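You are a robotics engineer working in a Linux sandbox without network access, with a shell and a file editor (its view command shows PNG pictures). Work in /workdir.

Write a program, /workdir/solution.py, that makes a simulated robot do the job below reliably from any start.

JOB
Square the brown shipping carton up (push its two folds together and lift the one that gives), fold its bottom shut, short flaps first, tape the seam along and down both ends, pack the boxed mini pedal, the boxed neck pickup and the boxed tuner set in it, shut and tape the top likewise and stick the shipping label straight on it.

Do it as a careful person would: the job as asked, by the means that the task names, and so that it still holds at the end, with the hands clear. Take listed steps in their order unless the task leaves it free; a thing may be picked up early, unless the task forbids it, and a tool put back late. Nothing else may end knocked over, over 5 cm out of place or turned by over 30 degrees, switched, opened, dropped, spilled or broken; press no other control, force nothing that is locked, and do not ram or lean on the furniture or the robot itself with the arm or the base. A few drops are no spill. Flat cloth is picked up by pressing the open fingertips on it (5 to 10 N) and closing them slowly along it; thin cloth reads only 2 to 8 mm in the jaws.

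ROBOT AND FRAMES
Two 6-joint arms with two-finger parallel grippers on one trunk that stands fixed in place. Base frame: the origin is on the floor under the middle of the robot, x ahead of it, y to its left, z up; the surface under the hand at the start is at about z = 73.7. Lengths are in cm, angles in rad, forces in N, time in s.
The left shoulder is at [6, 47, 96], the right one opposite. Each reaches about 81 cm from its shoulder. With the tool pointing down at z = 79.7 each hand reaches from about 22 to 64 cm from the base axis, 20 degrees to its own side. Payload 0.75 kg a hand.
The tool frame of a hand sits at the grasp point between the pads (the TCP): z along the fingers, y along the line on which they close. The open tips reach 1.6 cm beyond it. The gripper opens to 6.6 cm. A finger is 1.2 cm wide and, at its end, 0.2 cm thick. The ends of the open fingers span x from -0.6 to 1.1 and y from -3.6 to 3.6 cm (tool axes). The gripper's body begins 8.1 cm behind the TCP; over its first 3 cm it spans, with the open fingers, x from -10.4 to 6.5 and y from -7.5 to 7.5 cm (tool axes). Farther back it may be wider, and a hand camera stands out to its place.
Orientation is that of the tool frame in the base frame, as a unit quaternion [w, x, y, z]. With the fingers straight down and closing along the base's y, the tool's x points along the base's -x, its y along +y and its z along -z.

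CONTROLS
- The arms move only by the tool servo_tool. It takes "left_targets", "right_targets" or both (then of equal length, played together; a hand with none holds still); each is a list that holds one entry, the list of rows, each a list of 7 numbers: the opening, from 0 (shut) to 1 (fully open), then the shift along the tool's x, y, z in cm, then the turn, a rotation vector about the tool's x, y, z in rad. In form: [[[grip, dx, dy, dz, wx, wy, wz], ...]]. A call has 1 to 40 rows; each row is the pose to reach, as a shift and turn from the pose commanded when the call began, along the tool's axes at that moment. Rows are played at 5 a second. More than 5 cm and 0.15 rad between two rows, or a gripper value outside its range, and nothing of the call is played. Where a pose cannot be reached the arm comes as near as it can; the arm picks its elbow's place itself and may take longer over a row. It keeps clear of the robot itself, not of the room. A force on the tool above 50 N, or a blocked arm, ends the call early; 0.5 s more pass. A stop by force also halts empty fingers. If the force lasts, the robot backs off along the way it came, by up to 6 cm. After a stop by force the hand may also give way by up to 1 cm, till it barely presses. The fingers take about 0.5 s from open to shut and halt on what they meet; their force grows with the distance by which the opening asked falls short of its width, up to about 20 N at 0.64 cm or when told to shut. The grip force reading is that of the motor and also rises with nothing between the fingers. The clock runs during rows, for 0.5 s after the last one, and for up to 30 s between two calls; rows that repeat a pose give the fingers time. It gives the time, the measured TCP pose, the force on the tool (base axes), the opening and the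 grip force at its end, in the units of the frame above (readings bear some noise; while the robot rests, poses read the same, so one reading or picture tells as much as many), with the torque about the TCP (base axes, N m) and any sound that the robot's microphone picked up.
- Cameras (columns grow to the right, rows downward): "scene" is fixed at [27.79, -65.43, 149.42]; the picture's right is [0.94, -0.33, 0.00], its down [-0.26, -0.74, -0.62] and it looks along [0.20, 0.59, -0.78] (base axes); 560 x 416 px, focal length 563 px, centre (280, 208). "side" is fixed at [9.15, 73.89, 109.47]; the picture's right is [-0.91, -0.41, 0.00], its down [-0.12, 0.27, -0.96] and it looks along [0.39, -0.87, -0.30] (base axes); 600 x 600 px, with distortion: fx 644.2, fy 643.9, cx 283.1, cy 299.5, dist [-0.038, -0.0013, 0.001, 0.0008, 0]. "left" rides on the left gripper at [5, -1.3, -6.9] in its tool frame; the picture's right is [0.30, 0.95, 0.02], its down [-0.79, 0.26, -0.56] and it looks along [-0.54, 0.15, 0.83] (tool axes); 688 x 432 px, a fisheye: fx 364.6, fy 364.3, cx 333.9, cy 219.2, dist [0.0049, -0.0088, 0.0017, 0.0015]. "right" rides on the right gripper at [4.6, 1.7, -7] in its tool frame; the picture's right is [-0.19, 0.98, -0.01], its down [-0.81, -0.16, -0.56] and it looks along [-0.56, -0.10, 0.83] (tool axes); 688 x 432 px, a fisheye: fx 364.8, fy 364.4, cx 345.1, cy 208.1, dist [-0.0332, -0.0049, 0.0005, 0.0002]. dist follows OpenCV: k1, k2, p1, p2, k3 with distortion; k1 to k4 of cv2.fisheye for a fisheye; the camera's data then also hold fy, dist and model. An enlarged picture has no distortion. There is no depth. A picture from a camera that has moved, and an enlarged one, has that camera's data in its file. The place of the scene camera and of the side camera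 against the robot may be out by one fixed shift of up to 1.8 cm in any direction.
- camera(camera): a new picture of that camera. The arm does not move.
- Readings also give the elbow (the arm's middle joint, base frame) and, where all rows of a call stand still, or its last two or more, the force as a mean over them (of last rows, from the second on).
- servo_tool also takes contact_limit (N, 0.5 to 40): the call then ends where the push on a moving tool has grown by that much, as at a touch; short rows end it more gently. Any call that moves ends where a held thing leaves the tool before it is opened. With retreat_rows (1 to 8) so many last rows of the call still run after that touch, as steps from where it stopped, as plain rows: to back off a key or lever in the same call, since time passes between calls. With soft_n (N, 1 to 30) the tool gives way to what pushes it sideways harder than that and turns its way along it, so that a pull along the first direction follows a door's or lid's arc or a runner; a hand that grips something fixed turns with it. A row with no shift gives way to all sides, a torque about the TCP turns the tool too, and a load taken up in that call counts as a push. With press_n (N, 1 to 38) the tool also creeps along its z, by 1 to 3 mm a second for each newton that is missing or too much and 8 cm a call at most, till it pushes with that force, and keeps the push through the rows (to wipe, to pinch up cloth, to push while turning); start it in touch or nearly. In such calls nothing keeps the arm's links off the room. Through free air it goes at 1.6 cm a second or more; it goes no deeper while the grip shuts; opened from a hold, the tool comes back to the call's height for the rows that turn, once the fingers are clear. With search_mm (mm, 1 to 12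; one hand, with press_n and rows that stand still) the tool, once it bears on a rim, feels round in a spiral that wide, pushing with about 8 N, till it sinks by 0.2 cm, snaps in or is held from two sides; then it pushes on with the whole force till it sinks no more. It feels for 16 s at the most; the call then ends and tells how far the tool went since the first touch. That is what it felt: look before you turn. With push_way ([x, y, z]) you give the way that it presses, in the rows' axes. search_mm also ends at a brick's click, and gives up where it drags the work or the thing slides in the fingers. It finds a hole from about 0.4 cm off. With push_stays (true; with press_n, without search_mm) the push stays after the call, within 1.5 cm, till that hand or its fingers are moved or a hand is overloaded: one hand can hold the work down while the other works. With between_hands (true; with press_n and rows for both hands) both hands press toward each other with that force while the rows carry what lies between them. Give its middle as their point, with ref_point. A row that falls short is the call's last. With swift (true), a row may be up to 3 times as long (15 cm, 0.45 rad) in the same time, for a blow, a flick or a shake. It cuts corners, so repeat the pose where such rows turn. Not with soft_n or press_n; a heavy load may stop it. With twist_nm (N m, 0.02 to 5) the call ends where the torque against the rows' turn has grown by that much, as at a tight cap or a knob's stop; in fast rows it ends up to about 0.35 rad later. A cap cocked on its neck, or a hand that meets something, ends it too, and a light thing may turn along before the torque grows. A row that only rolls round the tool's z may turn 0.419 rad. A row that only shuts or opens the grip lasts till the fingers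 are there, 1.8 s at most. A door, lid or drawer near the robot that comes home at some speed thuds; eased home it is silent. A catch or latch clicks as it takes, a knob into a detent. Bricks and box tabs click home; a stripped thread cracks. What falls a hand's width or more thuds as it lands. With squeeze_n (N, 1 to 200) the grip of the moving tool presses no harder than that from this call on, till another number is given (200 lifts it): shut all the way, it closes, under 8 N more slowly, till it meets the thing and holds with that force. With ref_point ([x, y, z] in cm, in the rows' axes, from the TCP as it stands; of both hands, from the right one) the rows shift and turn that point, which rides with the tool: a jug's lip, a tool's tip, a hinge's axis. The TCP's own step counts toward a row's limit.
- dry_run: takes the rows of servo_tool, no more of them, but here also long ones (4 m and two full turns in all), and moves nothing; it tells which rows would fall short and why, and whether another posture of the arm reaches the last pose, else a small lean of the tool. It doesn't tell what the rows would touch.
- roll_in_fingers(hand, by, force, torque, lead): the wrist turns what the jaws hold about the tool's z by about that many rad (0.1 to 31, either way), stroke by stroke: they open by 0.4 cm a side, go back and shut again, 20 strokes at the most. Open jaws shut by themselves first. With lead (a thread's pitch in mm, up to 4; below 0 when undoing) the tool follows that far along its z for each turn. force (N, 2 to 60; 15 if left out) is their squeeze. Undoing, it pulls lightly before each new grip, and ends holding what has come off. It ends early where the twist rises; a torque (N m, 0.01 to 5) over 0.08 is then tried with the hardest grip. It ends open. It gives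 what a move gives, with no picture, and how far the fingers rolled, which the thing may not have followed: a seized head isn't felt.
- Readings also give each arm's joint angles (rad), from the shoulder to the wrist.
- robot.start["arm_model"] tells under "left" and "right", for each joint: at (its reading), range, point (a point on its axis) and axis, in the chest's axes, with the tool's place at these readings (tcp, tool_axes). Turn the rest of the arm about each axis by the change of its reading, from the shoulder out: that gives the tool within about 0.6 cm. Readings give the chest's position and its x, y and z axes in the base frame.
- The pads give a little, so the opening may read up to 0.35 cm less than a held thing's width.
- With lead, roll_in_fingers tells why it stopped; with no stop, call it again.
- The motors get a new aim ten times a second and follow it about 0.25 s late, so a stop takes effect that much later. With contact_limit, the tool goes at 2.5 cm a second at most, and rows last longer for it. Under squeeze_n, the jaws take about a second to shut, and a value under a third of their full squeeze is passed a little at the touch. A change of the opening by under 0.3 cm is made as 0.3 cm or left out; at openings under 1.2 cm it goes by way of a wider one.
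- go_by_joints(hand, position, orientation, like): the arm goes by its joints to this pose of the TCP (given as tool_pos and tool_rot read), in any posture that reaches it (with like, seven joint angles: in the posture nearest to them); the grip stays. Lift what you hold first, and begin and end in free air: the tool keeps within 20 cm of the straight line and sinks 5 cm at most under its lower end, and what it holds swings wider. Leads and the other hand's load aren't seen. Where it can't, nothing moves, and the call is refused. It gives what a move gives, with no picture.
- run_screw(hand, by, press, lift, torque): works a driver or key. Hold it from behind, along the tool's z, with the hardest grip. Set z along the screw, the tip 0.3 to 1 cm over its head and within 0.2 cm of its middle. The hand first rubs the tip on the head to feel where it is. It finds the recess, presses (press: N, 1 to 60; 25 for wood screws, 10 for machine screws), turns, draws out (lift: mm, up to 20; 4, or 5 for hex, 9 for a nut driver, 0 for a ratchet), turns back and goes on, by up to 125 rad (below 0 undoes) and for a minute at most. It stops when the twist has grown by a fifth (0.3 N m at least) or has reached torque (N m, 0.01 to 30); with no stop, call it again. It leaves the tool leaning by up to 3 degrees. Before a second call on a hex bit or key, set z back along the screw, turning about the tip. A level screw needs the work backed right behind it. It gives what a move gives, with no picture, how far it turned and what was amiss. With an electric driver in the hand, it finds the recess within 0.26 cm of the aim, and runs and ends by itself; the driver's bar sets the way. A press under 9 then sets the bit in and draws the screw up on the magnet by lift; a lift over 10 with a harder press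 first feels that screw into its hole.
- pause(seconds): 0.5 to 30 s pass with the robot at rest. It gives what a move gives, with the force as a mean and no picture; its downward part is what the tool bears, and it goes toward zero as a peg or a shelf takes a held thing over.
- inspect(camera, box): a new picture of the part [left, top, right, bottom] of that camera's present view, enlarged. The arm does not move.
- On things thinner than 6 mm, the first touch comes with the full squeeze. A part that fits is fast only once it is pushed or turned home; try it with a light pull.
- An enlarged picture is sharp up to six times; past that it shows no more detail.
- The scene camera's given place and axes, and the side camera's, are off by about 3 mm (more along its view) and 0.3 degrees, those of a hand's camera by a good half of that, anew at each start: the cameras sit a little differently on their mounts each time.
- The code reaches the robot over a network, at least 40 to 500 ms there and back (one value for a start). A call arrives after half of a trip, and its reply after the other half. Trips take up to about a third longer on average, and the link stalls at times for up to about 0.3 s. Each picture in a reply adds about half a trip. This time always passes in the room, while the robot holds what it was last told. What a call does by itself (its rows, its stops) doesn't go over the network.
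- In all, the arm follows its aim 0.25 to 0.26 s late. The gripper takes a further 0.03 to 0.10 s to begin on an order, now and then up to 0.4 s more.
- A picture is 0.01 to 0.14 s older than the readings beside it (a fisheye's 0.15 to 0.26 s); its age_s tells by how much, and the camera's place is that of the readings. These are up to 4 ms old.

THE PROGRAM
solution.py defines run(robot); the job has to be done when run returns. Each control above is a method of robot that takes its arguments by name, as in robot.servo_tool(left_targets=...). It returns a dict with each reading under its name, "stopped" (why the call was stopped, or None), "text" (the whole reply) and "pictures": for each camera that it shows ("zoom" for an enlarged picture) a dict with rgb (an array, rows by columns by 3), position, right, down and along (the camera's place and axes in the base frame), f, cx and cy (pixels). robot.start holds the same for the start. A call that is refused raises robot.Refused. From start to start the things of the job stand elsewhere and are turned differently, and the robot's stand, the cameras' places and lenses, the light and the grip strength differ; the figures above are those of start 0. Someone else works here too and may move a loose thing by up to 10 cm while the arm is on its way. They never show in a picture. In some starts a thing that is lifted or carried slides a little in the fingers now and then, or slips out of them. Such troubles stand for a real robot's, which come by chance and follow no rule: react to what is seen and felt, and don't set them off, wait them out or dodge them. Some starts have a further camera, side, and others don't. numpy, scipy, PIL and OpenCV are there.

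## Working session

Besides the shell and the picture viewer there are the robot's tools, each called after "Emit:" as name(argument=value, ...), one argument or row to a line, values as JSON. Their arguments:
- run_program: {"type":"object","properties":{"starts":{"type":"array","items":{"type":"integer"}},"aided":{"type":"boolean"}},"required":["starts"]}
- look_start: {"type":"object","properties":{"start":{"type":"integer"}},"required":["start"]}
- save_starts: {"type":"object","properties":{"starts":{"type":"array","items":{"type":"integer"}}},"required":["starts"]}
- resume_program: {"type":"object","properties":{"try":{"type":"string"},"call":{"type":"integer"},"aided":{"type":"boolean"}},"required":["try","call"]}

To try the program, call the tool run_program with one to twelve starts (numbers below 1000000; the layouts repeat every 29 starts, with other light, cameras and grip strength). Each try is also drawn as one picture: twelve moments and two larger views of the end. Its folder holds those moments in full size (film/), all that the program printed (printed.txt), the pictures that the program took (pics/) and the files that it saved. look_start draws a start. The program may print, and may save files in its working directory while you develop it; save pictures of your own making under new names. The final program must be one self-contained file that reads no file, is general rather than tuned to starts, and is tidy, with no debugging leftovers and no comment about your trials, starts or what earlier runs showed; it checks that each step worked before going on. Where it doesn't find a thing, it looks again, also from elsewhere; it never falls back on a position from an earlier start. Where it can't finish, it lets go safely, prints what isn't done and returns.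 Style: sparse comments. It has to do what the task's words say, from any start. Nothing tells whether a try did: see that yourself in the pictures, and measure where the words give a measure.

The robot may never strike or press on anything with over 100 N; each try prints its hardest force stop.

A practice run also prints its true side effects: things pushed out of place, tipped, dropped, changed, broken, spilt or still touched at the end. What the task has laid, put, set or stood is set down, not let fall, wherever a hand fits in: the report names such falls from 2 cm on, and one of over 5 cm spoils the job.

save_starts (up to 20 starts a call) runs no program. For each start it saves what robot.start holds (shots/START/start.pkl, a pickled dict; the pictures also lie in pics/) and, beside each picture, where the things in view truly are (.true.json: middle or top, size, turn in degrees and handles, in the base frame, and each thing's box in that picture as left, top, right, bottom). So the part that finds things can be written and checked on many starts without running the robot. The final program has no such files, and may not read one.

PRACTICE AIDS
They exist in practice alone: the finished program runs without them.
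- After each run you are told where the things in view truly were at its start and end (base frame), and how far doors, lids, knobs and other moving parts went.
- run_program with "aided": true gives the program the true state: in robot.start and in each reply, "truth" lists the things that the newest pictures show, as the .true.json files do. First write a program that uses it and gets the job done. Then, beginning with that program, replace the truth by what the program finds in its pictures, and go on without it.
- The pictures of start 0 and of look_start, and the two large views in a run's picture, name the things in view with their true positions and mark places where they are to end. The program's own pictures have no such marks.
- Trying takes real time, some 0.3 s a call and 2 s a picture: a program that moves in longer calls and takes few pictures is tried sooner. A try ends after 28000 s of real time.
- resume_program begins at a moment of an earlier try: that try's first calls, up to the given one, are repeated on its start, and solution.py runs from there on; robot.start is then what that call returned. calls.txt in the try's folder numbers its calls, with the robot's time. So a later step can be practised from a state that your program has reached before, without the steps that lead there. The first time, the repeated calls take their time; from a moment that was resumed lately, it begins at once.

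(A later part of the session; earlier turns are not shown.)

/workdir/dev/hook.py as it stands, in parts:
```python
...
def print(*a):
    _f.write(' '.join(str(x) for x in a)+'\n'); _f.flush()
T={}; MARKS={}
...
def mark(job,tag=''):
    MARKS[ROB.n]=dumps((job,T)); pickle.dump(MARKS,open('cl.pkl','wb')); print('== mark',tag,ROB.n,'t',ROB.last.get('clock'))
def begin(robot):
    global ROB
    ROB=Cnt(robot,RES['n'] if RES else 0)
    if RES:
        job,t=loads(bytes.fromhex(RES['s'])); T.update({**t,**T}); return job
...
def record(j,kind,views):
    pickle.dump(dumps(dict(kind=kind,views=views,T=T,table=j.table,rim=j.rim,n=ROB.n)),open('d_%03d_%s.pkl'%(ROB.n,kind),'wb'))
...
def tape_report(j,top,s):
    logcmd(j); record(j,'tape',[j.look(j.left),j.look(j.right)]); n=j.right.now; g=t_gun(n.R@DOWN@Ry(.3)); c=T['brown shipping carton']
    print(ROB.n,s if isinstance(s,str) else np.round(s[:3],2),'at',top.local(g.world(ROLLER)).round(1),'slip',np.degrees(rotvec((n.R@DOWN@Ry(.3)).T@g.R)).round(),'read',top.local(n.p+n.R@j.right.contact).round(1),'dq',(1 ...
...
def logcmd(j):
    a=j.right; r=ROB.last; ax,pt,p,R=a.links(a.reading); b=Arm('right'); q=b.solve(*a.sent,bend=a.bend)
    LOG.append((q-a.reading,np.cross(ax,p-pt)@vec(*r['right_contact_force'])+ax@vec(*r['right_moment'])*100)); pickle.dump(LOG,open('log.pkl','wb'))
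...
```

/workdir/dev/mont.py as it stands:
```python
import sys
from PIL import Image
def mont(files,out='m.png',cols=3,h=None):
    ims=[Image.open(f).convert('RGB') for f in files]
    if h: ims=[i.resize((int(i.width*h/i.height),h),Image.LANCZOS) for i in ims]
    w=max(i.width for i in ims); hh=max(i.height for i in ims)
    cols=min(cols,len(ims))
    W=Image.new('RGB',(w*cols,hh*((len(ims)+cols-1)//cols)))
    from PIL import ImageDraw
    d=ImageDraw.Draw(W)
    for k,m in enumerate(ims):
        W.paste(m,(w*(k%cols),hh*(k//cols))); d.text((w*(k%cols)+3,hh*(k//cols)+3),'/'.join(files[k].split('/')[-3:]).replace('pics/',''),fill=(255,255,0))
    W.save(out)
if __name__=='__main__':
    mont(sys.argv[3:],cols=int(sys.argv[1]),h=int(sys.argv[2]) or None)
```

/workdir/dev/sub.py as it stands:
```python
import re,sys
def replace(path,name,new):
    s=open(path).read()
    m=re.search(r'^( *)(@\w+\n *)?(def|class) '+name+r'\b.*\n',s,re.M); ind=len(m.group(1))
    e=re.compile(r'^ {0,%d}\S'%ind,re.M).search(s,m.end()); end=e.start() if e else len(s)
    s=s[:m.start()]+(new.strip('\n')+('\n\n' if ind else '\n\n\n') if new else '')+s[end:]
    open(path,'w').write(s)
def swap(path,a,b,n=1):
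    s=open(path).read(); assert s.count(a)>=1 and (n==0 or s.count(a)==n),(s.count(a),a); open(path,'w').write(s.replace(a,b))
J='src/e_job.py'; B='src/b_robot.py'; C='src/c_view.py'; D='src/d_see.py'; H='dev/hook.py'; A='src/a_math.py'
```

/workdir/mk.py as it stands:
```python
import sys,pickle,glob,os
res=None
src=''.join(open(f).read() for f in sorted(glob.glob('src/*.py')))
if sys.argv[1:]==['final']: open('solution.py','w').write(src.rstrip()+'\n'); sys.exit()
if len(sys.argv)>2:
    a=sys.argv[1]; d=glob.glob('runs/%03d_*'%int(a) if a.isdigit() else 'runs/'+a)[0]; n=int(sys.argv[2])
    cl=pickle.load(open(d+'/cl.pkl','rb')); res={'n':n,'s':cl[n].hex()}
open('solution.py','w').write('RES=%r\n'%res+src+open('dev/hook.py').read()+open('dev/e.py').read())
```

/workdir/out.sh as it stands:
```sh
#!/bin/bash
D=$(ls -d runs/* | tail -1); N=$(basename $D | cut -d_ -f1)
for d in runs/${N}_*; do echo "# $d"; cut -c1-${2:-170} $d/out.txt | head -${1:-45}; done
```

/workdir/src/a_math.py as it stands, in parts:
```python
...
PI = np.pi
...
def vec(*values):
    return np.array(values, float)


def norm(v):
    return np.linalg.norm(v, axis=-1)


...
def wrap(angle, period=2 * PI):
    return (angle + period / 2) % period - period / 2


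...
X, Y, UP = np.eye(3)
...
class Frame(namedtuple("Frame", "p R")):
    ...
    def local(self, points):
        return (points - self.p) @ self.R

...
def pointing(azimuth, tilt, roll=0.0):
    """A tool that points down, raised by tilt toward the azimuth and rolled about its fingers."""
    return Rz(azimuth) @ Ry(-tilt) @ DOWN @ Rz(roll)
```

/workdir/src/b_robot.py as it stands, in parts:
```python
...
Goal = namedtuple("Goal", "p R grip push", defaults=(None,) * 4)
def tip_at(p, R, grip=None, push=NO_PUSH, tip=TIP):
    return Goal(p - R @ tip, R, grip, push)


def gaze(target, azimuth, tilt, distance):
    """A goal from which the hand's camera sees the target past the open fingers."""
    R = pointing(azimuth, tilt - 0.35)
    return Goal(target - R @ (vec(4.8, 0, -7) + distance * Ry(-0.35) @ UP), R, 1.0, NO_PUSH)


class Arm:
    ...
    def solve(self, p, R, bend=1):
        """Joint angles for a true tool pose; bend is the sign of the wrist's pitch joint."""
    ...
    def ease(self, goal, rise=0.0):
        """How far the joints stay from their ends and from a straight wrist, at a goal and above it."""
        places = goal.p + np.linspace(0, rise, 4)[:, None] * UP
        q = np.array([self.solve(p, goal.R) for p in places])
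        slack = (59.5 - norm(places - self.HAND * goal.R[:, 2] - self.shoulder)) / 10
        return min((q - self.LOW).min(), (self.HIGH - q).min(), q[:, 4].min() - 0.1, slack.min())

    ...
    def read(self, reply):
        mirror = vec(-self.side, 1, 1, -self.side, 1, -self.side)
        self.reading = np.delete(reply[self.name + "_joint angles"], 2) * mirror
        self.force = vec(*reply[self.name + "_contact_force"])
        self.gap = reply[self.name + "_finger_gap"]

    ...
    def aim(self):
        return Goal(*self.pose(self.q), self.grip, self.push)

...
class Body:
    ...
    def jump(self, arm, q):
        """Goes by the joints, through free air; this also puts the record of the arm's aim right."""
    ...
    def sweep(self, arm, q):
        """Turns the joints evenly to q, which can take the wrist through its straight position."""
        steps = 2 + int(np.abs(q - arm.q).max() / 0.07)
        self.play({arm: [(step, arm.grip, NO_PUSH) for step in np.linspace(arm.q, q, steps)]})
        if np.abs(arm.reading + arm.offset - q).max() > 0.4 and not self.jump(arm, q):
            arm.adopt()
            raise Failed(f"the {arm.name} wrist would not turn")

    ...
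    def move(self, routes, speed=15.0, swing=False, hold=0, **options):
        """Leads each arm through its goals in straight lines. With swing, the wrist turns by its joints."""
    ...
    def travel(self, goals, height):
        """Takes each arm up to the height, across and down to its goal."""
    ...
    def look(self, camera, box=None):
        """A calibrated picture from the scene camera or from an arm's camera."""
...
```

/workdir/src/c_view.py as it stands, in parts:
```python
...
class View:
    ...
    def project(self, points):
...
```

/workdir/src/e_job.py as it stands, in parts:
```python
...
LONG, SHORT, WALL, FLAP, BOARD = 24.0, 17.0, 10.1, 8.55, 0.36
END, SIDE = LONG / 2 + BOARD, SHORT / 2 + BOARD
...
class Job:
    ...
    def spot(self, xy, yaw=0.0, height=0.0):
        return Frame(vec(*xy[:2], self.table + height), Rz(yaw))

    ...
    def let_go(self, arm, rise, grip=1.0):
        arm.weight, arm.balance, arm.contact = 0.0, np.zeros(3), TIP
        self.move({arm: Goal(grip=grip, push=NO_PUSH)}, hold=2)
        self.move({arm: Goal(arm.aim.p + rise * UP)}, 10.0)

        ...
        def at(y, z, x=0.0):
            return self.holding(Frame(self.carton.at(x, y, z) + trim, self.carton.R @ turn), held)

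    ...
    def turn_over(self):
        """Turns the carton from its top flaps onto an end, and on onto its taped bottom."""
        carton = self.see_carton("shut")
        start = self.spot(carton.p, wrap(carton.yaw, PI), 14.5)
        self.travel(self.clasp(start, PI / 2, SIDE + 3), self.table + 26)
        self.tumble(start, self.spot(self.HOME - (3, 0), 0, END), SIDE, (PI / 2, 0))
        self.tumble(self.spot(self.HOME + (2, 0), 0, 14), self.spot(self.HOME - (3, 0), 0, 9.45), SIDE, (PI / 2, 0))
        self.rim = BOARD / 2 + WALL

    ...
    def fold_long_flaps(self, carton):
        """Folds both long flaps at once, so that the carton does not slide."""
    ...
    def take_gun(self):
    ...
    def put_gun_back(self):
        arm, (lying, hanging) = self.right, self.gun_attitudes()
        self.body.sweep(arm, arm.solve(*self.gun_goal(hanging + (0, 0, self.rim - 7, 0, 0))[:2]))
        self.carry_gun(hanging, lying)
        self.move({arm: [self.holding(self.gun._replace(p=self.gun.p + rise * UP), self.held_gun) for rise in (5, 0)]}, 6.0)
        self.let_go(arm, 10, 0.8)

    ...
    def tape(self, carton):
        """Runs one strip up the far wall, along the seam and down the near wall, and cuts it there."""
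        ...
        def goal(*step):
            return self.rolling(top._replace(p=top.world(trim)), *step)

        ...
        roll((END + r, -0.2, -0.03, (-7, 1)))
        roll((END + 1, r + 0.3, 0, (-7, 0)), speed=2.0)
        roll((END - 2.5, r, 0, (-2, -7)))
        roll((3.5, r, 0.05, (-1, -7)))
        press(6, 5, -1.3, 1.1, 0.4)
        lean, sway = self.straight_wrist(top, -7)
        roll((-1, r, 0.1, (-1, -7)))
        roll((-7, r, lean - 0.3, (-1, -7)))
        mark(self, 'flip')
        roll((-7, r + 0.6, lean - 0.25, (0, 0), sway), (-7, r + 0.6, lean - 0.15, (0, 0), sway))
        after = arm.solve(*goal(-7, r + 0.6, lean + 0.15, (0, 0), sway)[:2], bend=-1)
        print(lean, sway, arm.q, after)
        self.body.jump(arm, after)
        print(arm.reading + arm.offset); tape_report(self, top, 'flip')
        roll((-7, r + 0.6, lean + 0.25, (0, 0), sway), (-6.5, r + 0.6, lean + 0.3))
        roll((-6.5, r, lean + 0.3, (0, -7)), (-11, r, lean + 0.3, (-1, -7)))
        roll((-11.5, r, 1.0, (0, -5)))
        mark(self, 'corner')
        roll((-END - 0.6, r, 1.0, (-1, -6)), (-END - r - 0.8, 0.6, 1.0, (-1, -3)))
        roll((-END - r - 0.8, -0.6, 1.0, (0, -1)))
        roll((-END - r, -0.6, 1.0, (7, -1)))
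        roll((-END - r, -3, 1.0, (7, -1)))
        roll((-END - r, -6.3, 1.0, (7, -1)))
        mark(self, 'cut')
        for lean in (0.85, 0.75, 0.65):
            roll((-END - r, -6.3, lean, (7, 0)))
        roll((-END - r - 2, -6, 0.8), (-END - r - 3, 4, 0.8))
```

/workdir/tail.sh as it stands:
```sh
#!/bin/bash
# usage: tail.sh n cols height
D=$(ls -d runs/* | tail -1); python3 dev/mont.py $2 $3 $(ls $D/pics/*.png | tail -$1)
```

View /workdir/m.png

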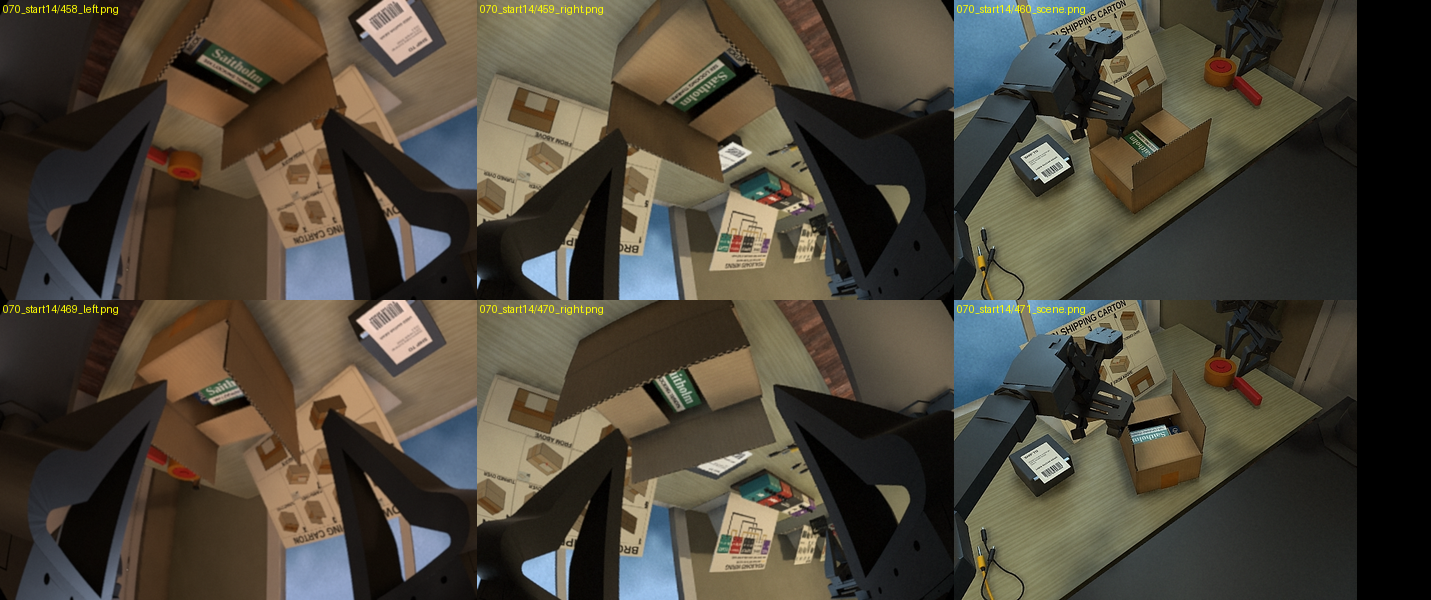

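```bash
cd /workdir && python3 - <<'E'
exec(open('dev/sub.py').read())
swap(J,"""        print(lean, sway, arm.q, after)
        self.body.jump(arm, after)
        print(arm.reading + arm.offset); tape_report(self, top, 'flip')
""","""        self.body.sweep(arm, after)
""")
swap(J,"        mark(self, 'flip')\n","")
swap(J,"        mark(self, 'corner')\n","")
swap(J,"        mark(self, 'cut')\n","")
swap(J,"""(-END - r - 3, 4, 0.8))
""","""(-END - r - 3, 4, 0.8))
        self.let_go(self.left, 6)
        self.move({self.left: Goal(self.left.aim.p + vec(0, 16, 4)), arm: goal(-12, 8, 0.7)})
""")
swap(H,"logcmd(j); record(j,'tape',[j.look(j.left),j.look(j.right)]);","j.look(j.right);")
swap(J,"self.rim = BOARD / 2 + WALL","self.rim = WALL + BOARD * 2 / 3")
E
cat > dev/e.py <<'E'
def run(robot):
  try:
    j=begin(robot); c=j.carton; j.rim=WALL+.24
    print(j.fold_long_flaps(j.spot(c.p,wrap(c.yaw,PI)))); c=j.see_carton('folded'); j.take_gun(); mark(j,'gun')
    j.tape(j.spot(c.p,wrap(c.yaw,PI))); j.put_gun_back(); j.see_carton('shut'); mark(j,'taped')
  except Exception: print(traceback.format_exc()[-300:])
E
python3 mk.py 70 414
```

```text
(no output)
```

Emit:
resume_program(
  try="070_start14",
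  call=414,
  aided=true,
)

```text
start 14: the program ran to its end; ended at 995 s after 92 calls; force stops 0; side effects: none; picture: runs/071_start14/film.png
truly, at the start (base frame, cm): brown shipping carton middle [44.8, -11.0, 74.2], turned -71.0 degrees; boxed mini pedal middle [30.3, 27.1, 76.1], turned 102.0 degrees; brown shipping carton inside top [40.6, -12.4, 82.8], turned -71.0 degrees; boxed neck pickup middle [41.3, 17.6, 75.8], turned -89.0 degrees; boxed tuner set middle [31.8, 7.5, 75.9], turned -101.0 degrees; shipping label middle [51.9, 20.9, 81.5], turned -85.0 degrees; brown shipping carton left bottom flap middle [35.2, -10.5, 74.9], turned to 0.0 degrees (shut 90.0, open 0.0); brown shipping carton front bottom flap middle [35.9, -14.0, 74.2], turned to 0.0 degrees (shut 90.0, open 0.0); brown shipping carton left wall middle [43.7, -7.7, 74.9], turned to 2.0 degrees (shut 90.0, open 0.0); brown shipping carton back bottom flap middle [41.3, -30.1, 75.2], turned to 0.0 degrees (shut 90.0, open 0.0); label feeder middle [54.5, 21.2, 77.7], turned -85.0 degrees; brown shipping carton back wall middle [50.2, -27.1, 75.2], turned to 178.0 degrees (shut 90.0, open 0.0); brown shipping carton left top flap middle [52.2, -4.8, 74.9], turned to 0.0 degrees (shut 90.0, open 0.0); brown shipping carton right bottom flap middle [42.8, -33.3, 74.5], turned to -0.0 degrees (shut 90.0, open 0.0); brown shipping carton front top flap middle [53.7, -8.0, 74.2], turned to 0.0 degrees (shut 90.0, open 0.0); power plug middle [38.9, 39.2, 74.6], turned -126.0 degrees
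truly, at the end (base frame, cm): brown shipping carton middle [39.0, -15.1, 79.2], turned 158.0 degrees; boxed mini pedal middle [42.9, -4.1, 76.4], turned 69.0 degrees; shipping label middle [51.9, 20.9, 81.5], turned -85.0 degrees; brown shipping carton front top flap middle [40.6, -11.1, 84.3], turned to 90.2 degrees (shut 90.0, open 0.0); brown shipping carton right top flap middle [34.7, -3.8, 83.9], turned to 90.2 degrees (shut 90.0, open 0.0); brown shipping carton back top flap middle [43.2, -2.7, 84.3], turned to 90.3 degrees (shut 90.0, open 0.0); brown shipping carton right wall middle [30.6, -2.4, 79.2], turned to 87.8 degrees (shut 90.0, open 0.0); brown shipping carton left top flap middle [49.2, -9.9, 83.9], turned to 90.1 degrees (shut 90.0, open 0.0); brown shipping carton back wall middle [44.8, 1.3, 79.2], turned to 92.2 degrees (shut 90.0, open 0.0); brown shipping carton right bottom flap middle [34.7, -3.8, 74.5], turned to 89.7 degrees (shut 90.0, open 0.0); brown shipping carton front bottom flap middle [40.6, -11.1, 74.2], turned to 90.0 degrees (shut 90.0, open 0.0); brown shipping carton left wall middle [53.2, -11.4, 79.2], turned to 87.8 degrees (shut 90.0, open 0.0); label feeder middle [54.5, 21.2, 77.7], turned -85.0 degrees; red tape gun middle [51.0, -48.1, 76.9], turned -18.0 degrees
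truly, parts that move: brown shipping carton left bottom flap turns from 90 (shut) to 0 (open) degrees: 0 at the start, 0 to 89.9 on the way, 89.7 at the end; brown shipping carton front bottom flap turns from 90 (shut) to 0 (open) degrees: 0 at the start, 0 to 90.1 on the way, 90 at the end; brown shipping carton left wall turns from 90 (shut) to 0 (open) degrees: 2 at the start, 2 to 87.8 on the way, 87.8 at the end; brown shipping carton back bottom flap turns from 90 (shut) to 0 (open) degrees: 0 at the start, 0 to 90.2 on the way, 90 at the end; brown shipping carton back wall turns from 90 (shut) to 0 (open) degrees: 178 at the start, 92.2 to 178 on the way, 92.2 at the end; brown shipping carton left top flap turns from 90 (shut) to 0 (open) degrees: 0 at the start, 0 to 150.1 on the way, 90.1 at the end; brown shipping carton right bottom flap turns from 90 (shut) to 0 (open) degrees: -0 at the start, -0 to 89.9 on the way, 89.7 at the end; brown shipping carton front top flap turns from 90 (shut) to 0 (open) degrees: 0 at the start, -0.9 to 90.3 on the way, 90.2 at the end
```

```bash
cd /workdir && ./out.sh 50 200 | grep -v ^load | sed 's/bbf=90 //;s/fbf=90 //;s/lbf=90 //;s/lw=88 rbf=90//'; ./tail.sh 3 3 400
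```

```text
# runs/071_start14
True
folded carton [39.0, -15.1, 79.2] 158.0 90 btf=44 ftf=51 ltf=89  rtf=90
== mark gun 435 t 865.7
442 [14.61 -5.6   0.  ] at [14.4 -0.  -5.3] slip [-3. 14. -1.] read [14.5 -0.1 -5.4] dq [ 0  1 -1 -1 -1  1] [39.0, -15.1, 79.2] 158.0 90 [90, 90] 
444 [13.61 -5.6  -0.03] at [13.4 -0.2 -5.7] slip [-6. 14.  1.] read [13.3  0.  -5.8] dq [-1  1 -1  0  0  1] [39.0, -15.1, 79.2] 158.0 90 [90, 90] 
446 [13.61 -5.6  -0.03] at [13.5  0.4 -6. ] slip [-1. 15.  2.] read [12.4  0.1 -5.9] dq [-2  1 -1  0  0  0] [39.0, -15.1, 79.2] 158.0 90 [90, 90] rip
  ! 447 ['heard: snap, rip']
448 [13.61 -3.   -0.03] at [13.6  0.  -3.8] slip [-2. 14.  3.] read [12.3 -0.  -3.7] dq [-2  0 -2  0  0  1] [39.0, -15.1, 79.2] 158.0 90 [90, 90] snap, rip
450 [13.61 -0.2  -0.03] at [13.6 -0.1 -0.6] slip [-6. 14.  4.] read [12.3  0.  -0.4] dq [-2  0 -2  1  0  0] [39.0, -15.1, 79.2] 158.0 90 [90, 90] rip
452 [13.36  1.55  0.  ] at [9.3 1.2 1.7] slip [-6. 14.  3.] read [8.2 1.5 1.9] dq [-6 -1 -1  0 -1 -9] [39.0, -15.1, 79.2] 158.0 90 [90, 90] rip
454 [9.86 1.25 0.  ] at [ 8.9 -0.8  1. ] slip [-4. 14.  3.] read [ 7.9 -0.7  1.2] dq [-2  0 -1 -1  0 -3] [39.0, -15.1, 79.2] 158.0 90 [90, 90] rip
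456 [3.5  1.25 0.05] at [ 4.4 -1.3  1. ] slip [-5. 14.  2.] read [ 3.6 -0.9  1.2] dq [ 0  1 -1 -1  0  1] [39.0, -15.1, 79.2] 158.0 90 [90, 90] rip
461 [-1.    1.25  0.1 ] at [-0.2 -0.5  1. ] slip [-5. 14.  2.] read [-1.1 -0.2  1.1] dq [ 0  0 -1 -2 -1  2] [39.0, -15.1, 79.2] 158.0 90 [90, 90] riprip
463 [-7.    1.25 -0.09] at [-6.4 -0.2  1. ] slip [-5. 14.  3.] read [-7.2  0.   1.3] dq [ 0  1 -1 -1  0  0] [39.0, -15.1, 79.2] 158.0 90 [90, 90] rip
465 [-7.    1.85  0.06] at [-6.7 -0.4  1.3] slip [-4. 14.  1.] read [-7.1 -0.2  1.4] dq [ 0  0 -1 -2  0  2] [39.0, -15.1, 79.2] 158.0 90 [90, 90] 
468 [-6.5   1.85  0.51] at [-6.2 -0.4  1.7] slip [-5. 14.  2.] read [-6.8 -0.1  1.5] dq [ 0  1 -2  3 -1 -4] [39.0, -15.1, 79.2] 158.0 90 [90, 90] 
470 [-11.     1.25   0.51] at [-10.6  -0.3   1. ] slip [-5. 14.  2.] read [-11.1   0.    0.8] dq [ 0  0 -2  2  0 -2] [39.0, -15.1, 79.2] 158.0 90 [90, 90] rip
472 [-11.5    1.25   1.  ] at [-11.4  -0.4   0.9] slip [-5. 14.  2.] read [-11.8  -0.1   0.6] dq [-1  0 -1 -1  0 -2] [39.0, -15.1, 79.2] 158.0 90 [90, 90] 
474 [-14.41   0.6    1.  ] at [-15.3  -0.4  -0.7] slip [-5. 14.  2.] read [-15.8  -0.1  -0.9] dq [-2  0 -1 -2  0 -6] [39.0, -15.1, 79.2] 158.0 90 [90, 90] 
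476 [-14.41  -0.6    1.  ] at [-14.8  -0.2  -1. ] slip [-6. 14.  2.] read [-15.2   0.1  -1.2] dq [-1  1 -1 -1  0 -3] [39.0, -15.1, 79.2] 158.0 90 [90, 90] 
478 [-13.61  -0.6    1.  ] at [-13.7  -0.6  -2.1] slip [-5. 14. -3.] read [-13.   -0.3  -1.1] dq [ 1  0 -2  0  0 -2] [39.0, -15.1, 79.2] 158.0 90 [90, 90] rip
480 [-13.61  -3.     1.  ] at [-13.8  -0.8  -3.9] slip [-4. 13. -4.] read [-13.   -0.2  -2.7] dq [ 1  0 -2 -1  0 -1] [39.0, -15.1, 79.2] 158.0 90 [90, 90] rip
482 [-13.61  -6.3    1.  ] at [-13.8  -0.5  -7.3] slip [-3. 12. -4.] read [-12.9   0.2  -6.1] dq [ 1  0 -2  0  0 -1] [39.0, -15.1, 79.2] 158.0 90 [90, 90] rip, snap, rip
484 [-13.61  -6.3    0.85] at [-13.7  -0.8  -7.6] slip [-4. 12. -5.] read [-12.6  -0.1  -6.4] dq [ 1 -1 -2  0  1  0] [39.0, -15.1, 79.2] 158.0 90 [90, 90] 
  ! 485 ['heard: snap']
486 [-13.61  -6.3    0.75] at [-13.8  -0.5  -6.8] slip [-3. 13. -5.] read [-12.6   0.2  -5.7] dq [ 1  0 -2  1  0  3] [39.0, -15.1, 79.2] 158.0 90 [90, 90] snap
488 [-13.61  -6.3    0.65] at [-14.3  -0.2  -6.7] slip [-3. 12. -5.] read [-12.9   0.4  -5.8] dq [ 0  0 -1  2  1  3] [39.0, -15.1, 79.2] 158.0 90 [90, 90] 
490 [-16.61   4.     0.8 ] at [-18.   -0.7   1.8] slip [-3. 13. -4.] read [-16.8  -0.1   2.9] dq [ 0  0 -2  0  0 -2] [39.0, -15.1, 79.2] 158.0 90 [90, 90] 
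  CLIP 495 right 2.4 [-0.01  0.44  2.34 -3.09  0.19 -3.03]
  ! 497 ["right hand out of reach, approached as far as the arm can: row 38 (row 38: the arm can't take that pose from this posture; short by 0.4 cm and 0.017 rad)"]
shut carton [39.0, -15.1, 79.2] 158.0 90 btf=90 ftf=90 ltf=90  rtf=90
== mark taped 506 t 993.1
```

View /workdir/m.png

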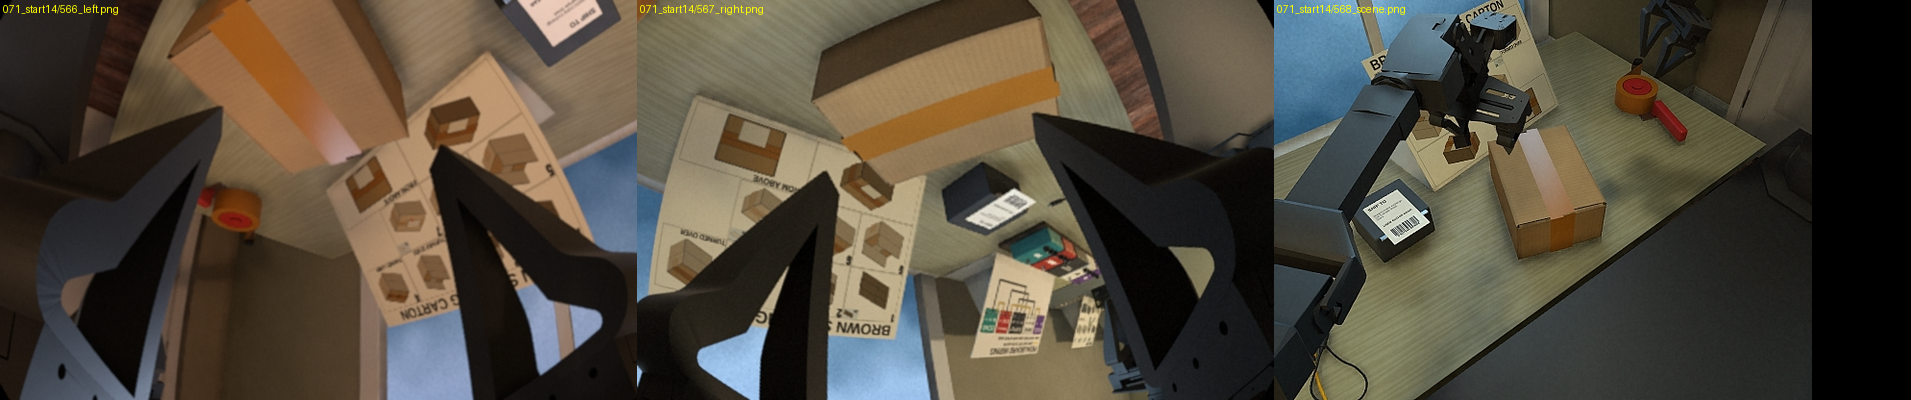

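```bash
cd /workdir && cat > dev/e.py <<'E'
def zoom(j,cam,p,r):
    v=j.look(cam); c=v.project(p); s=r/norm(p-v.p)*v.focal[0]; h,w=v.rgb.shape[:2]
    return j.look(cam,[int(max(0,c[0]-s*1.5)),int(max(0,c[1]-s)),int(min(w,c[0]+s*1.5)),int(min(h,c[1]+s))])
def run(robot):
  try:
    j=begin(robot); L=j.label; print(T['shipping label'],T['label feeder'],T['leaflet'])
    j.travel({j.left:gaze(L.at(-4,0,-1),-.9,1.45,22),j.right:gaze(vec(*T['leaflet']['centre']),.4,1.1,30)},j.table+24); j.move({j.left:Goal()},hold=2)
    vs=[zoom(j,j.left,L.at(-2,0,-1),5),zoom(j,j.right,vec(*T['leaflet']['centre'])-4*UP,13)]
    cv2.imwrite('z.png',np.hstack([cv2.resize(v.rgb,(int(v.rgb.shape[1]*480/v.rgb.shape[0]),480)) for v in vs])[...,::-1])
  except Exception: print(traceback.format_exc()[-300:])
E
python3 mk.py 71 506
```

```text
(no output)
```

Emit:
resume_program(
  try="071_start14",
  call=506,
  aided=true,
)

```text
start 14: the program ran to its end; ended at 1003 s after 6 calls; force stops 0; side effects: none; picture: runs/072_start14/film.png
truly, at the start (base frame, cm): brown shipping carton middle [44.8, -11.0, 74.2], turned -71.0 degrees; boxed mini pedal middle [30.3, 27.1, 76.1], turned 102.0 degrees; brown shipping carton inside top [40.6, -12.4, 82.8], turned -71.0 degrees; boxed neck pickup middle [41.3, 17.6, 75.8], turned -89.0 degrees; boxed tuner set middle [31.8, 7.5, 75.9], turned -101.0 degrees; shipping label middle [51.9, 20.9, 81.5], turned -85.0 degrees; brown shipping carton left bottom flap middle [35.2, -10.5, 74.9], turned to 0.0 degrees (shut 90.0, open 0.0); brown shipping carton front bottom flap middle [35.9, -14.0, 74.2], turned to 0.0 degrees (shut 90.0, open 0.0); brown shipping carton left wall middle [43.7, -7.7, 74.9], turned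 to 2.0 degrees (shut 90.0, open 0.0); brown shipping carton back bottom flap middle [41.3, -30.1, 75.2], turned to 0.0 degrees (shut 90.0, open 0.0); label feeder middle [54.5, 21.2, 77.7], turned -85.0 degrees; brown shipping carton back wall middle [50.2, -27.1, 75.2], turned to 178.0 degrees (shut 90.0, open 0.0); brown shipping carton left top flap middle [52.2, -4.8, 74.9], turned to 0.0 degrees (shut 90.0, open 0.0); brown shipping carton right bottom flap middle [42.8, -33.3, 74.5], turned to -0.0 degrees (shut 90.0, open 0.0); brown shipping carton front top flap middle [53.7, -8.0, 74.2], turned to 0.0 degrees (shut 90.0, open 0.0); power plug middle [38.9, 39.2, 74.6], turned -126.0 degrees
truly, at the end (base frame, cm): brown shipping carton middle [39.0, -15.1, 79.2], turned 158.0 degrees; shipping label middle [51.9, 20.9, 81.5], turned -85.0 degrees; power plug middle [46.6, 41.3, 74.6], turned -103.0 degrees; power lead middle [34.5, 42.6, 74.5]; brown shipping carton left top flap middle [49.2, -9.9, 83.9], turned to 90.1 degrees (shut 90.0, open 0.0); label feeder middle [54.5, 21.2, 77.7], turned -85.0 degrees; brown shipping carton left wall middle [53.2, -11.4, 79.2], turned to 87.8 degrees (shut 90.0, open 0.0); brown shipping carton front top flap middle [40.6, -11.1, 84.3], turned to 90.2 degrees (shut 90.0, open 0.0); patch lead middle [30.9, 48.9, 74.4]; brown shipping carton back top flap middle [43.2, -2.7, 84.3], turned to 90.3 degrees (shut 90.0, open 0.0); leaflet middle [72.2, -9.3, 87.3], turned -80.0 degrees; patch plug middle [39.6, 56.7, 74.7], turned -62.0 degrees; brown shipping carton back wall middle [44.8, 1.3, 79.2], turned to 92.2 degrees (shut 90.0, open 0.0); brown shipping carton right top flap middle [34.7, -3.8, 83.9],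 turned to 90.2 degrees (shut 90.0, open 0.0); brown shipping carton front bottom flap middle [40.6, -11.1, 74.2], turned to 90.0 degrees (shut 90.0, open 0.0); brown shipping carton back bottom flap middle [43.2, -2.7, 74.2], turned to 90.0 degrees (shut 90.0, open 0.0)
truly, parts that move: brown shipping carton left bottom flap turns from 90 (shut) to 0 (open) degrees: 0 at the start, 0 to 89.8 on the way, 89.7 at the end; brown shipping carton front bottom flap turns from 90 (shut) to 0 (open) degrees: 0 at the start, 0 to 90.1 on the way, 90 at the end; brown shipping carton left wall turns from 90 (shut) to 0 (open) degrees: 2 at the start, 2 to 87.8 on the way, 87.8 at the end; brown shipping carton back bottom flap turns from 90 (shut) to 0 (open) degrees: 0 at the start, 0 to 90 on the way, 90 at the end; brown shipping carton back wall turns from 90 (shut) to 0 (open) degrees: 178 at the start, 92.2 to 178 on the way, 92.2 at the end; brown shipping carton left top flap turns from 90 (shut) to 0 (open) degrees: 0 at the start, 0 to 90.1 on the way, 90.1 at the end; brown shipping carton right bottom flap turns from 90 (shut) to 0 (open) degrees: -0 at the start, -0 to -0 on the way, -0 at the end; brown shipping carton front top flap turns from 90 (shut) to 0 (open) degrees: 0 at the start, 0 to 90.3 on the way, 90.2 at the end
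```

```bash
cd /workdir && ./out.sh 50 600; cp runs/072*/z.png m.png
```

```text
# runs/072_start14
{'name': 'shipping label', 'centre': [51.9, 20.9, 81.5], 'size': [7.6, 11.4, 0.0], 'yaw': -85.0, 'tilt': 0, 'foot_top_z': [81.4, 81.6]} {'name': 'label feeder', 'centre': [54.5, 21.2, 77.7], 'size': [12.0, 11.8, 7.5], 'yaw': -85.0, 'tilt': 0, 'foot_top_z': [74.0, 81.5]} {'name': 'leaflet', 'centre': [72.2, -9.3, 87.3], 'size': [42.0, 19.3, 26.5], 'yaw': -80.0, 'tilt': 0, 'foot_top_z': [74.0, 100.5]}
```

View /workdir/m.png

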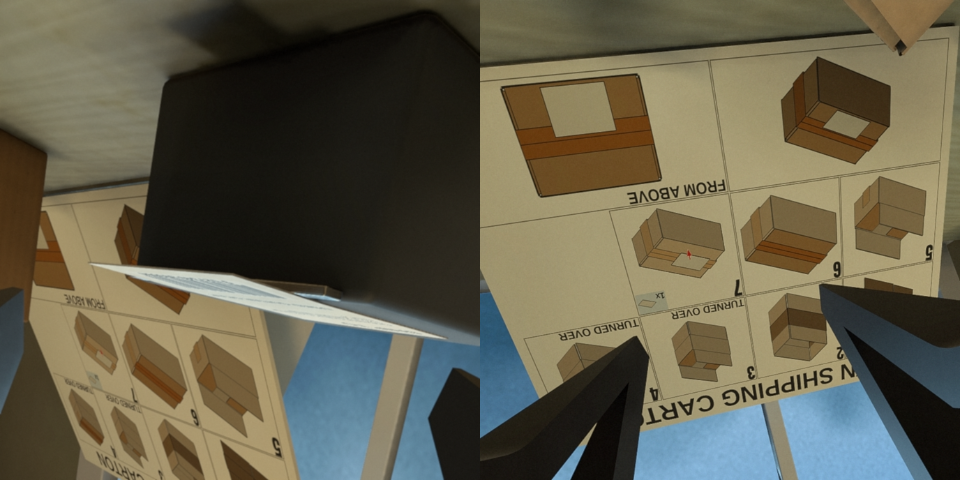

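```bash
cd /workdir && cat >> dev/hook.py <<'E'
ZS=[]
def zoom(j,cam,p,r):
    v=j.look(cam); c=v.project(p); s=r/norm(p-v.p)*v.focal[0]; h,w=v.rgb.shape[:2]
    z=j.look(cam,[int(max(0,c[0]-s*1.4)),int(max(0,c[1]-s)),int(min(w,c[0]+s*1.4)),int(min(h,c[1]+s))]).rgb
    ZS.append(cv2.resize(z if cam=='scene' else z[::-1,::-1],(392,280),interpolation=cv2.INTER_AREA)); L=ZS+[0*ZS[0]]*(-len(ZS)%4)
    cv2.imwrite('z.png',np.vstack([np.hstack(L[i:i+4]) for i in range(0,len(L),4)])[...,::-1])
E
cat > dev/e.py <<'E'
def run(robot):
  try:
    j=begin(robot); L=j.label; a=j.left
    def g(x,z,grip,roll): return tip_at(L.at(x,0,z),L.R@pointing(0,PI/2-.3,roll),grip,tip=vec(.25,0,1.6))
    print([(a.ease(g(-4.2,0,1,r),9),a.solve(*g(-4.2,0,1,r)[:2])) for r in(PI/2,-PI/2)]); roll=max((PI/2,-PI/2),key=lambda r:a.ease(g(-4.2,0,1,r),9))
    def rep():
        zoom(j,j.right,a.tip+L.R@vec(3,0,0),7); t=T['shipping label']; print(ROB.n,a.tip,a.lag,a.gap,t['centre'],t['yaw'],t['tilt'],t['foot_top_z'],j.body.heard); j.body.heard=''
    j.travel({a:g(-8,1,.5,roll),j.right:gaze(L.at(-3,0,3),1.3,1.1,32)},j.table+20); j.body.heard=''
    j.move({a:g(-4.2,-.2,.5,roll)},5.0); rep()
    j.move({a:Goal(grip=0.0)},hold=4,squeeze_n=200); rep()
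    j.move({a:g(-4.7,2,0,roll)},4.0); rep()
    j.move({a:g(-6,5,0,roll)},4.0); rep()
    j.move({a:g(-10,10,0,roll)},4.0); rep(); mark(j,'label')
  except Exception: print(traceback.format_exc()[-300:])
E
python3 mk.py 71 506
```

```text
(no output)
```

Emit:
resume_program(
  try="071_start14",
  call=506,
  aided=true,
)

```text
start 14: the program ran to its end; ended at 1019 s after 16 calls; force stops 0; side effects: ship label is still touched; picture: runs/073_start14/film.png
truly, at the start (base frame, cm): brown shipping carton middle [44.8, -11.0, 74.2], turned -71.0 degrees; boxed mini pedal middle [30.3, 27.1, 76.1], turned 102.0 degrees; brown shipping carton inside top [40.6, -12.4, 82.8], turned -71.0 degrees; boxed neck pickup middle [41.3, 17.6, 75.8], turned -89.0 degrees; boxed tuner set middle [31.8, 7.5, 75.9], turned -101.0 degrees; shipping label middle [51.9, 20.9, 81.5], turned -85.0 degrees; brown shipping carton left bottom flap middle [35.2, -10.5, 74.9], turned to 0.0 degrees (shut 90.0, open 0.0); brown shipping carton front bottom flap middle [35.9, -14.0, 74.2], turned to 0.0 degrees (shut 90.0, open 0.0); brown shipping carton left wall middle [43.7, -7.7, 74.9], turned to 2.0 degrees (shut 90.0, open 0.0); brown shipping carton back bottom flap middle [41.3, -30.1, 75.2], turned to 0.0 degrees (shut 90.0, open 0.0); label feeder middle [54.5, 21.2, 77.7], turned -85.0 degrees; brown shipping carton back wall middle [50.2, -27.1, 75.2], turned to 178.0 degrees (shut 90.0, open 0.0); brown shipping carton left top flap middle [52.2, -4.8, 74.9], turned to 0.0 degrees (shut 90.0, open 0.0); brown shipping carton right bottom flap middle [42.8, -33.3, 74.5], turned to -0.0 degrees (shut 90.0, open 0.0); brown shipping carton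 front top flap middle [53.7, -8.0, 74.2], turned to 0.0 degrees (shut 90.0, open 0.0); power plug middle [38.9, 39.2, 74.6], turned -126.0 degrees
truly, at the end (base frame, cm): brown shipping carton middle [39.0, -15.1, 79.2], turned 158.0 degrees; shipping label middle [45.6, 20.5, 89.2], turned -84.0 degrees; brown shipping carton back top flap middle [43.2, -2.7, 84.3], turned to 90.3 degrees (shut 90.0, open 0.0); brown shipping carton right top flap middle [34.7, -3.8, 83.9], turned to 90.2 degrees (shut 90.0, open 0.0); brown shipping carton back wall middle [44.8, 1.3, 79.2], turned to 92.2 degrees (shut 90.0, open 0.0); brown shipping carton front top flap middle [40.6, -11.1, 84.3], turned to 90.2 degrees (shut 90.0, open 0.0); brown shipping carton left top flap middle [49.2, -9.9, 83.9], turned to 90.1 degrees (shut 90.0, open 0.0); label feeder middle [54.5, 21.2, 77.7], turned -85.0 degrees; brown shipping carton right wall middle [30.6, -2.4, 79.2], turned to 87.8 degrees (shut 90.0, open 0.0); brown shipping carton left wall middle [53.2, -11.4, 79.2], turned to 87.8 degrees (shut 90.0, open 0.0); brown shipping carton front bottom flap middle [40.6, -11.1, 74.2], turned to 90.0 degrees (shut 90.0, open 0.0); power plug middle [40.5, 41.8, 74.9], turned -125.0 degrees; power plug middle [46.6, 41.3, 74.6], turned -103.0 degrees; power lead middle [34.5, 42.6, 74.5]; patch plug middle [41.3, 43.9, 74.7], turned -101.0 degrees; leaflet middle [72.2, -9.3, 87.3], turned -80.0 degrees
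truly, parts that move: brown shipping carton left bottom flap turns from 90 (shut) to 0 (open) degrees: 0 at the start, 0 to 0 on the way, 0 at the end; brown shipping carton front bottom flap turns from 90 (shut) to 0 (open) degrees: 0 at the start, 0 to 90 on the way, 90 at the end; brown shipping carton left wall turns from 90 (shut) to 0 (open) degrees: 2 at the start, 2 to 87.8 on the way, 87.8 at the end; brown shipping carton back bottom flap turns from 90 (shut) to 0 (open) degrees: 0 at the start, 0 to 0 on the way, 0 at the end; brown shipping carton back wall turns from 90 (shut) to 0 (open) degrees: 178 at the start, 92.2 to 178 on the way, 92.2 at the end; brown shipping carton left top flap turns from 90 (shut) to 0 (open) degrees: 0 at the start, 0 to 90.1 on the way, 90.1 at the end; brown shipping carton right bottom flap turns from 90 (shut) to 0 (open) degrees: -0 at the start, -0 to -0 on the way, -0 at the end; brown shipping carton front top flap turns from 90 (shut) to 0 (open) degrees: 0 at the start, 0 to 90.2 on the way, 90.2 at the end
```

```bash
cd /workdir && ./out.sh 50 600; cp runs/073*/z.png m.png
```

```text
# runs/073_start14
[(np.float64(0.5280335687203352), array([-0.94,  0.67,  2.06,  1.96,  1.08, -1.17])), (np.float64(0.5338017746255578), array([-0.94,  0.67,  2.08,  1.97,  1.09,  1.96]))]
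510 [47.6  20.76 81.27] [0.09 0.01 0.02] 3.44 [51.9, 20.9, 81.5] -85.0 0 [81.4, 81.6] 
513 [47.75 20.7  81.78] [-0.05  0.09 -0.46] 0.08 [52.0, 20.9, 81.9] -85.0 0 [81.5, 82.3] 
516 [47.27 20.9  83.32] [-0.08 -0.15  0.17] 0.0 [51.5, 21.1, 82.7] -84.0 12 [81.5, 83.9] 
519 [45.96 20.52 86.22] [-0.06  0.11  0.28] 0.0 [49.6, 20.7, 84.2] -85.0 31 [81.5, 86.8] 
522 [41.99 20.31 91.39] [-0.08 -0.03  0.1 ] 0.01 [45.6, 20.5, 89.2] -84.0 33 [86.5, 92.0] 
== mark label 522 t 1017.6
```

View /workdir/m.png

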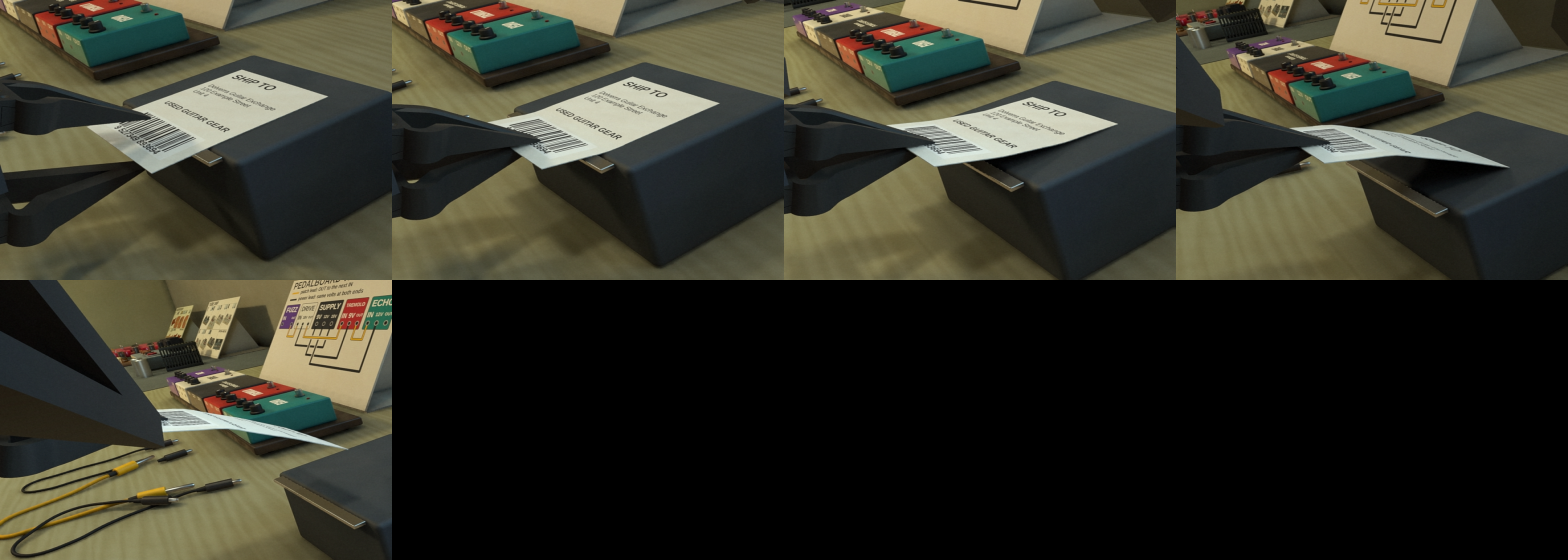

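```bash
cd /workdir && cat > dev/e.py <<'E'
def run(robot):
  try:
    j=begin(robot); a=j.left; b=j.right; c=j.carton; roll=-PI/2
    top=j.spot(c.p,wrap(c.yaw,PI),j.rim+BOARD-.2); top=top._replace(p=top.at(0,4.45,0))
    def g(x,z,grip,pitch): return tip_at(top.at(x,0,z),top.R@pointing(0,PI/2-pitch,roll),grip,tip=vec(.25,0,1.6))
    def w(x,z,F,grip=.55): return tip_at(top.at(x,0,z),top.R@pointing(PI/2,.45),grip,-F*UP)
    def rep(cam):
        zoom(j,cam,top.p,8); t=T['shipping label']; print(ROB.n,top.local(a.tip),a.lag,b.lag,a.gap,top.local(vec(*t['centre'])),t['yaw']+90,t['tilt'],t['foot_top_z'],j.body.heard); j.body.heard=''
    j.travel({a:g(-3,8,0,.3),b:gaze(top.at(0,0,2),1.4,1.0,30)},j.table+22); rep(b); mark(j,'over')
    j.move({a:g(-3,4.5,0,.3)},4.0); rep(b)
    j.move({a:[g(-3.7,3,0,.35),g(-4.1,1.2,0,.45)]},4.0); rep(b)
    j.travel({b:w(2.5,3,0)},top.p[2]+8); j.move({b:[w(2.5,.5,0),w(2.5,.4,6)]},4.0); rep('scene')
    j.move({a:g(-4.1,1.8,.2,.45)},4.0,hold=2); j.move({a:g(-8,2,.2,.45)},4.0); rep('scene')
    j.move({a:g(-14,5,1,.45)},8.0); rep(a)
    j.move({b:w(-3.5,.4,6)},4.0); rep(a)
    j.let_go(b,10); rep(a); mark(j,'stuck')
  except Exception: print(traceback.format_exc()[-300:])
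E
python3 mk.py 73 522
```

```text
(no output)
```

Emit:
resume_program(
  try="073_start14",
  call=522,
  aided=true,
)

```text
start 14: the program ran to its end; ended at 1051 s after 28 calls; force stops 0; side effects: none; picture: runs/074_start14/film.png
truly, at the start (base frame, cm): brown shipping carton middle [44.8, -11.0, 74.2], turned -71.0 degrees; boxed mini pedal middle [30.3, 27.1, 76.1], turned 102.0 degrees; brown shipping carton inside top [40.6, -12.4, 82.8], turned -71.0 degrees; boxed neck pickup middle [41.3, 17.6, 75.8], turned -89.0 degrees; boxed tuner set middle [31.8, 7.5, 75.9], turned -101.0 degrees; shipping label middle [51.9, 20.9, 81.5], turned -85.0 degrees; brown shipping carton left bottom flap middle [35.2, -10.5, 74.9], turned to 0.0 degrees (shut 90.0, open 0.0); brown shipping carton front bottom flap middle [35.9, -14.0, 74.2], turned to 0.0 degrees (shut 90.0, open 0.0); brown shipping carton left wall middle [43.7, -7.7, 74.9], turned to 2.0 degrees (shut 90.0, open 0.0); brown shipping carton back bottom flap middle [41.3, -30.1, 75.2], turned to 0.0 degrees (shut 90.0, open 0.0); label feeder middle [54.5, 21.2, 77.7], turned -85.0 degrees; brown shipping carton back wall middle [50.2, -27.1, 75.2], turned to 178.0 degrees (shut 90.0, open 0.0); brown shipping carton left top flap middle [52.2, -4.8, 74.9], turned to 0.0 degrees (shut 90.0, open 0.0); brown shipping carton right bottom flap middle [42.8, -33.3, 74.5], turned to -0.0 degrees (shut 90.0, open 0.0); brown shipping carton front top flap middle [53.7, -8.0, 74.2], turned to 0.0 degrees (shut 90.0, open 0.0); power plug middle [38.9, 39.2, 74.6], turned -126.0 degrees
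truly, at the end (base frame, cm): brown shipping carton middle [38.7, -14.8, 79.2], turned 159.0 degrees; shipping label middle [43.1, -2.5, 84.5], turned -113.0 degrees; brown shipping carton right top flap middle [34.3, -3.6, 83.9], turned to 90.1 degrees (shut 90.0, open 0.0); brown shipping carton back top flap middle [42.8, -2.5, 84.3], turned to 90.3 degrees (shut 90.0, open 0.0); brown shipping carton right wall middle [30.2, -2.2, 79.2], turned to 87.8 degrees (shut 90.0, open 0.0); brown shipping carton front top flap middle [40.2, -10.8, 84.3], turned to 90.1 degrees (shut 90.0, open 0.0); brown shipping carton left top flap middle [48.8, -9.7, 83.9], turned to 90.0 degrees (shut 90.0, open 0.0); brown shipping carton back wall middle [44.4, 1.6, 79.2], turned to 92.2 degrees (shut 90.0, open 0.0); brown shipping carton left wall middle [52.9, -11.1, 79.2], turned to 87.8 degrees (shut 90.0, open 0.0); brown shipping carton front bottom flap middle [40.2, -10.8, 74.2], turned to 90.0 degrees (shut 90.0, open 0.0); label feeder middle [54.5, 21.2, 77.7], turned -85.0 degrees; leaflet middle [72.2, -9.3, 87.3], turned -80.0 degrees; power lead middle [34.5, 42.6, 74.5]; power plug middle [40.5, 41.8, 74.9], turned -125.0 degrees; power plug middle [46.6, 41.3, 74.6], turned -103.0 degrees
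truly, parts that move: brown shipping carton left bottom flap turns from 90 (shut) to 0 (open) degrees: 0 at the start, 0 to 0 on the way, 0 at the end; brown shipping carton front bottom flap turns from 90 (shut) to 0 (open) degrees: 0 at the start, 0 to 90 on the way, 90 at the end; brown shipping carton left wall turns from 90 (shut) to 0 (open) degrees: 2 at the start, 2 to 87.8 on the way, 87.8 at the end; brown shipping carton back bottom flap turns from 90 (shut) to 0 (open) degrees: 0 at the start, 0 to 0 on the way, 0 at the end; brown shipping carton back wall turns from 90 (shut) to 0 (open) degrees: 178 at the start, 92.2 to 178 on the way, 92.2 at the end; brown shipping carton left top flap turns from 90 (shut) to 0 (open) degrees: 0 at the start, 0 to 90.1 on the way, 90 at the end; brown shipping carton right bottom flap turns from 90 (shut) to 0 (open) degrees: -0 at the start, -0 to -0 on the way, -0 at the end; brown shipping carton front top flap turns from 90 (shut) to 0 (open) degrees: 0 at the start, 0 to 90.2 on the way, 90.1 at the end
```

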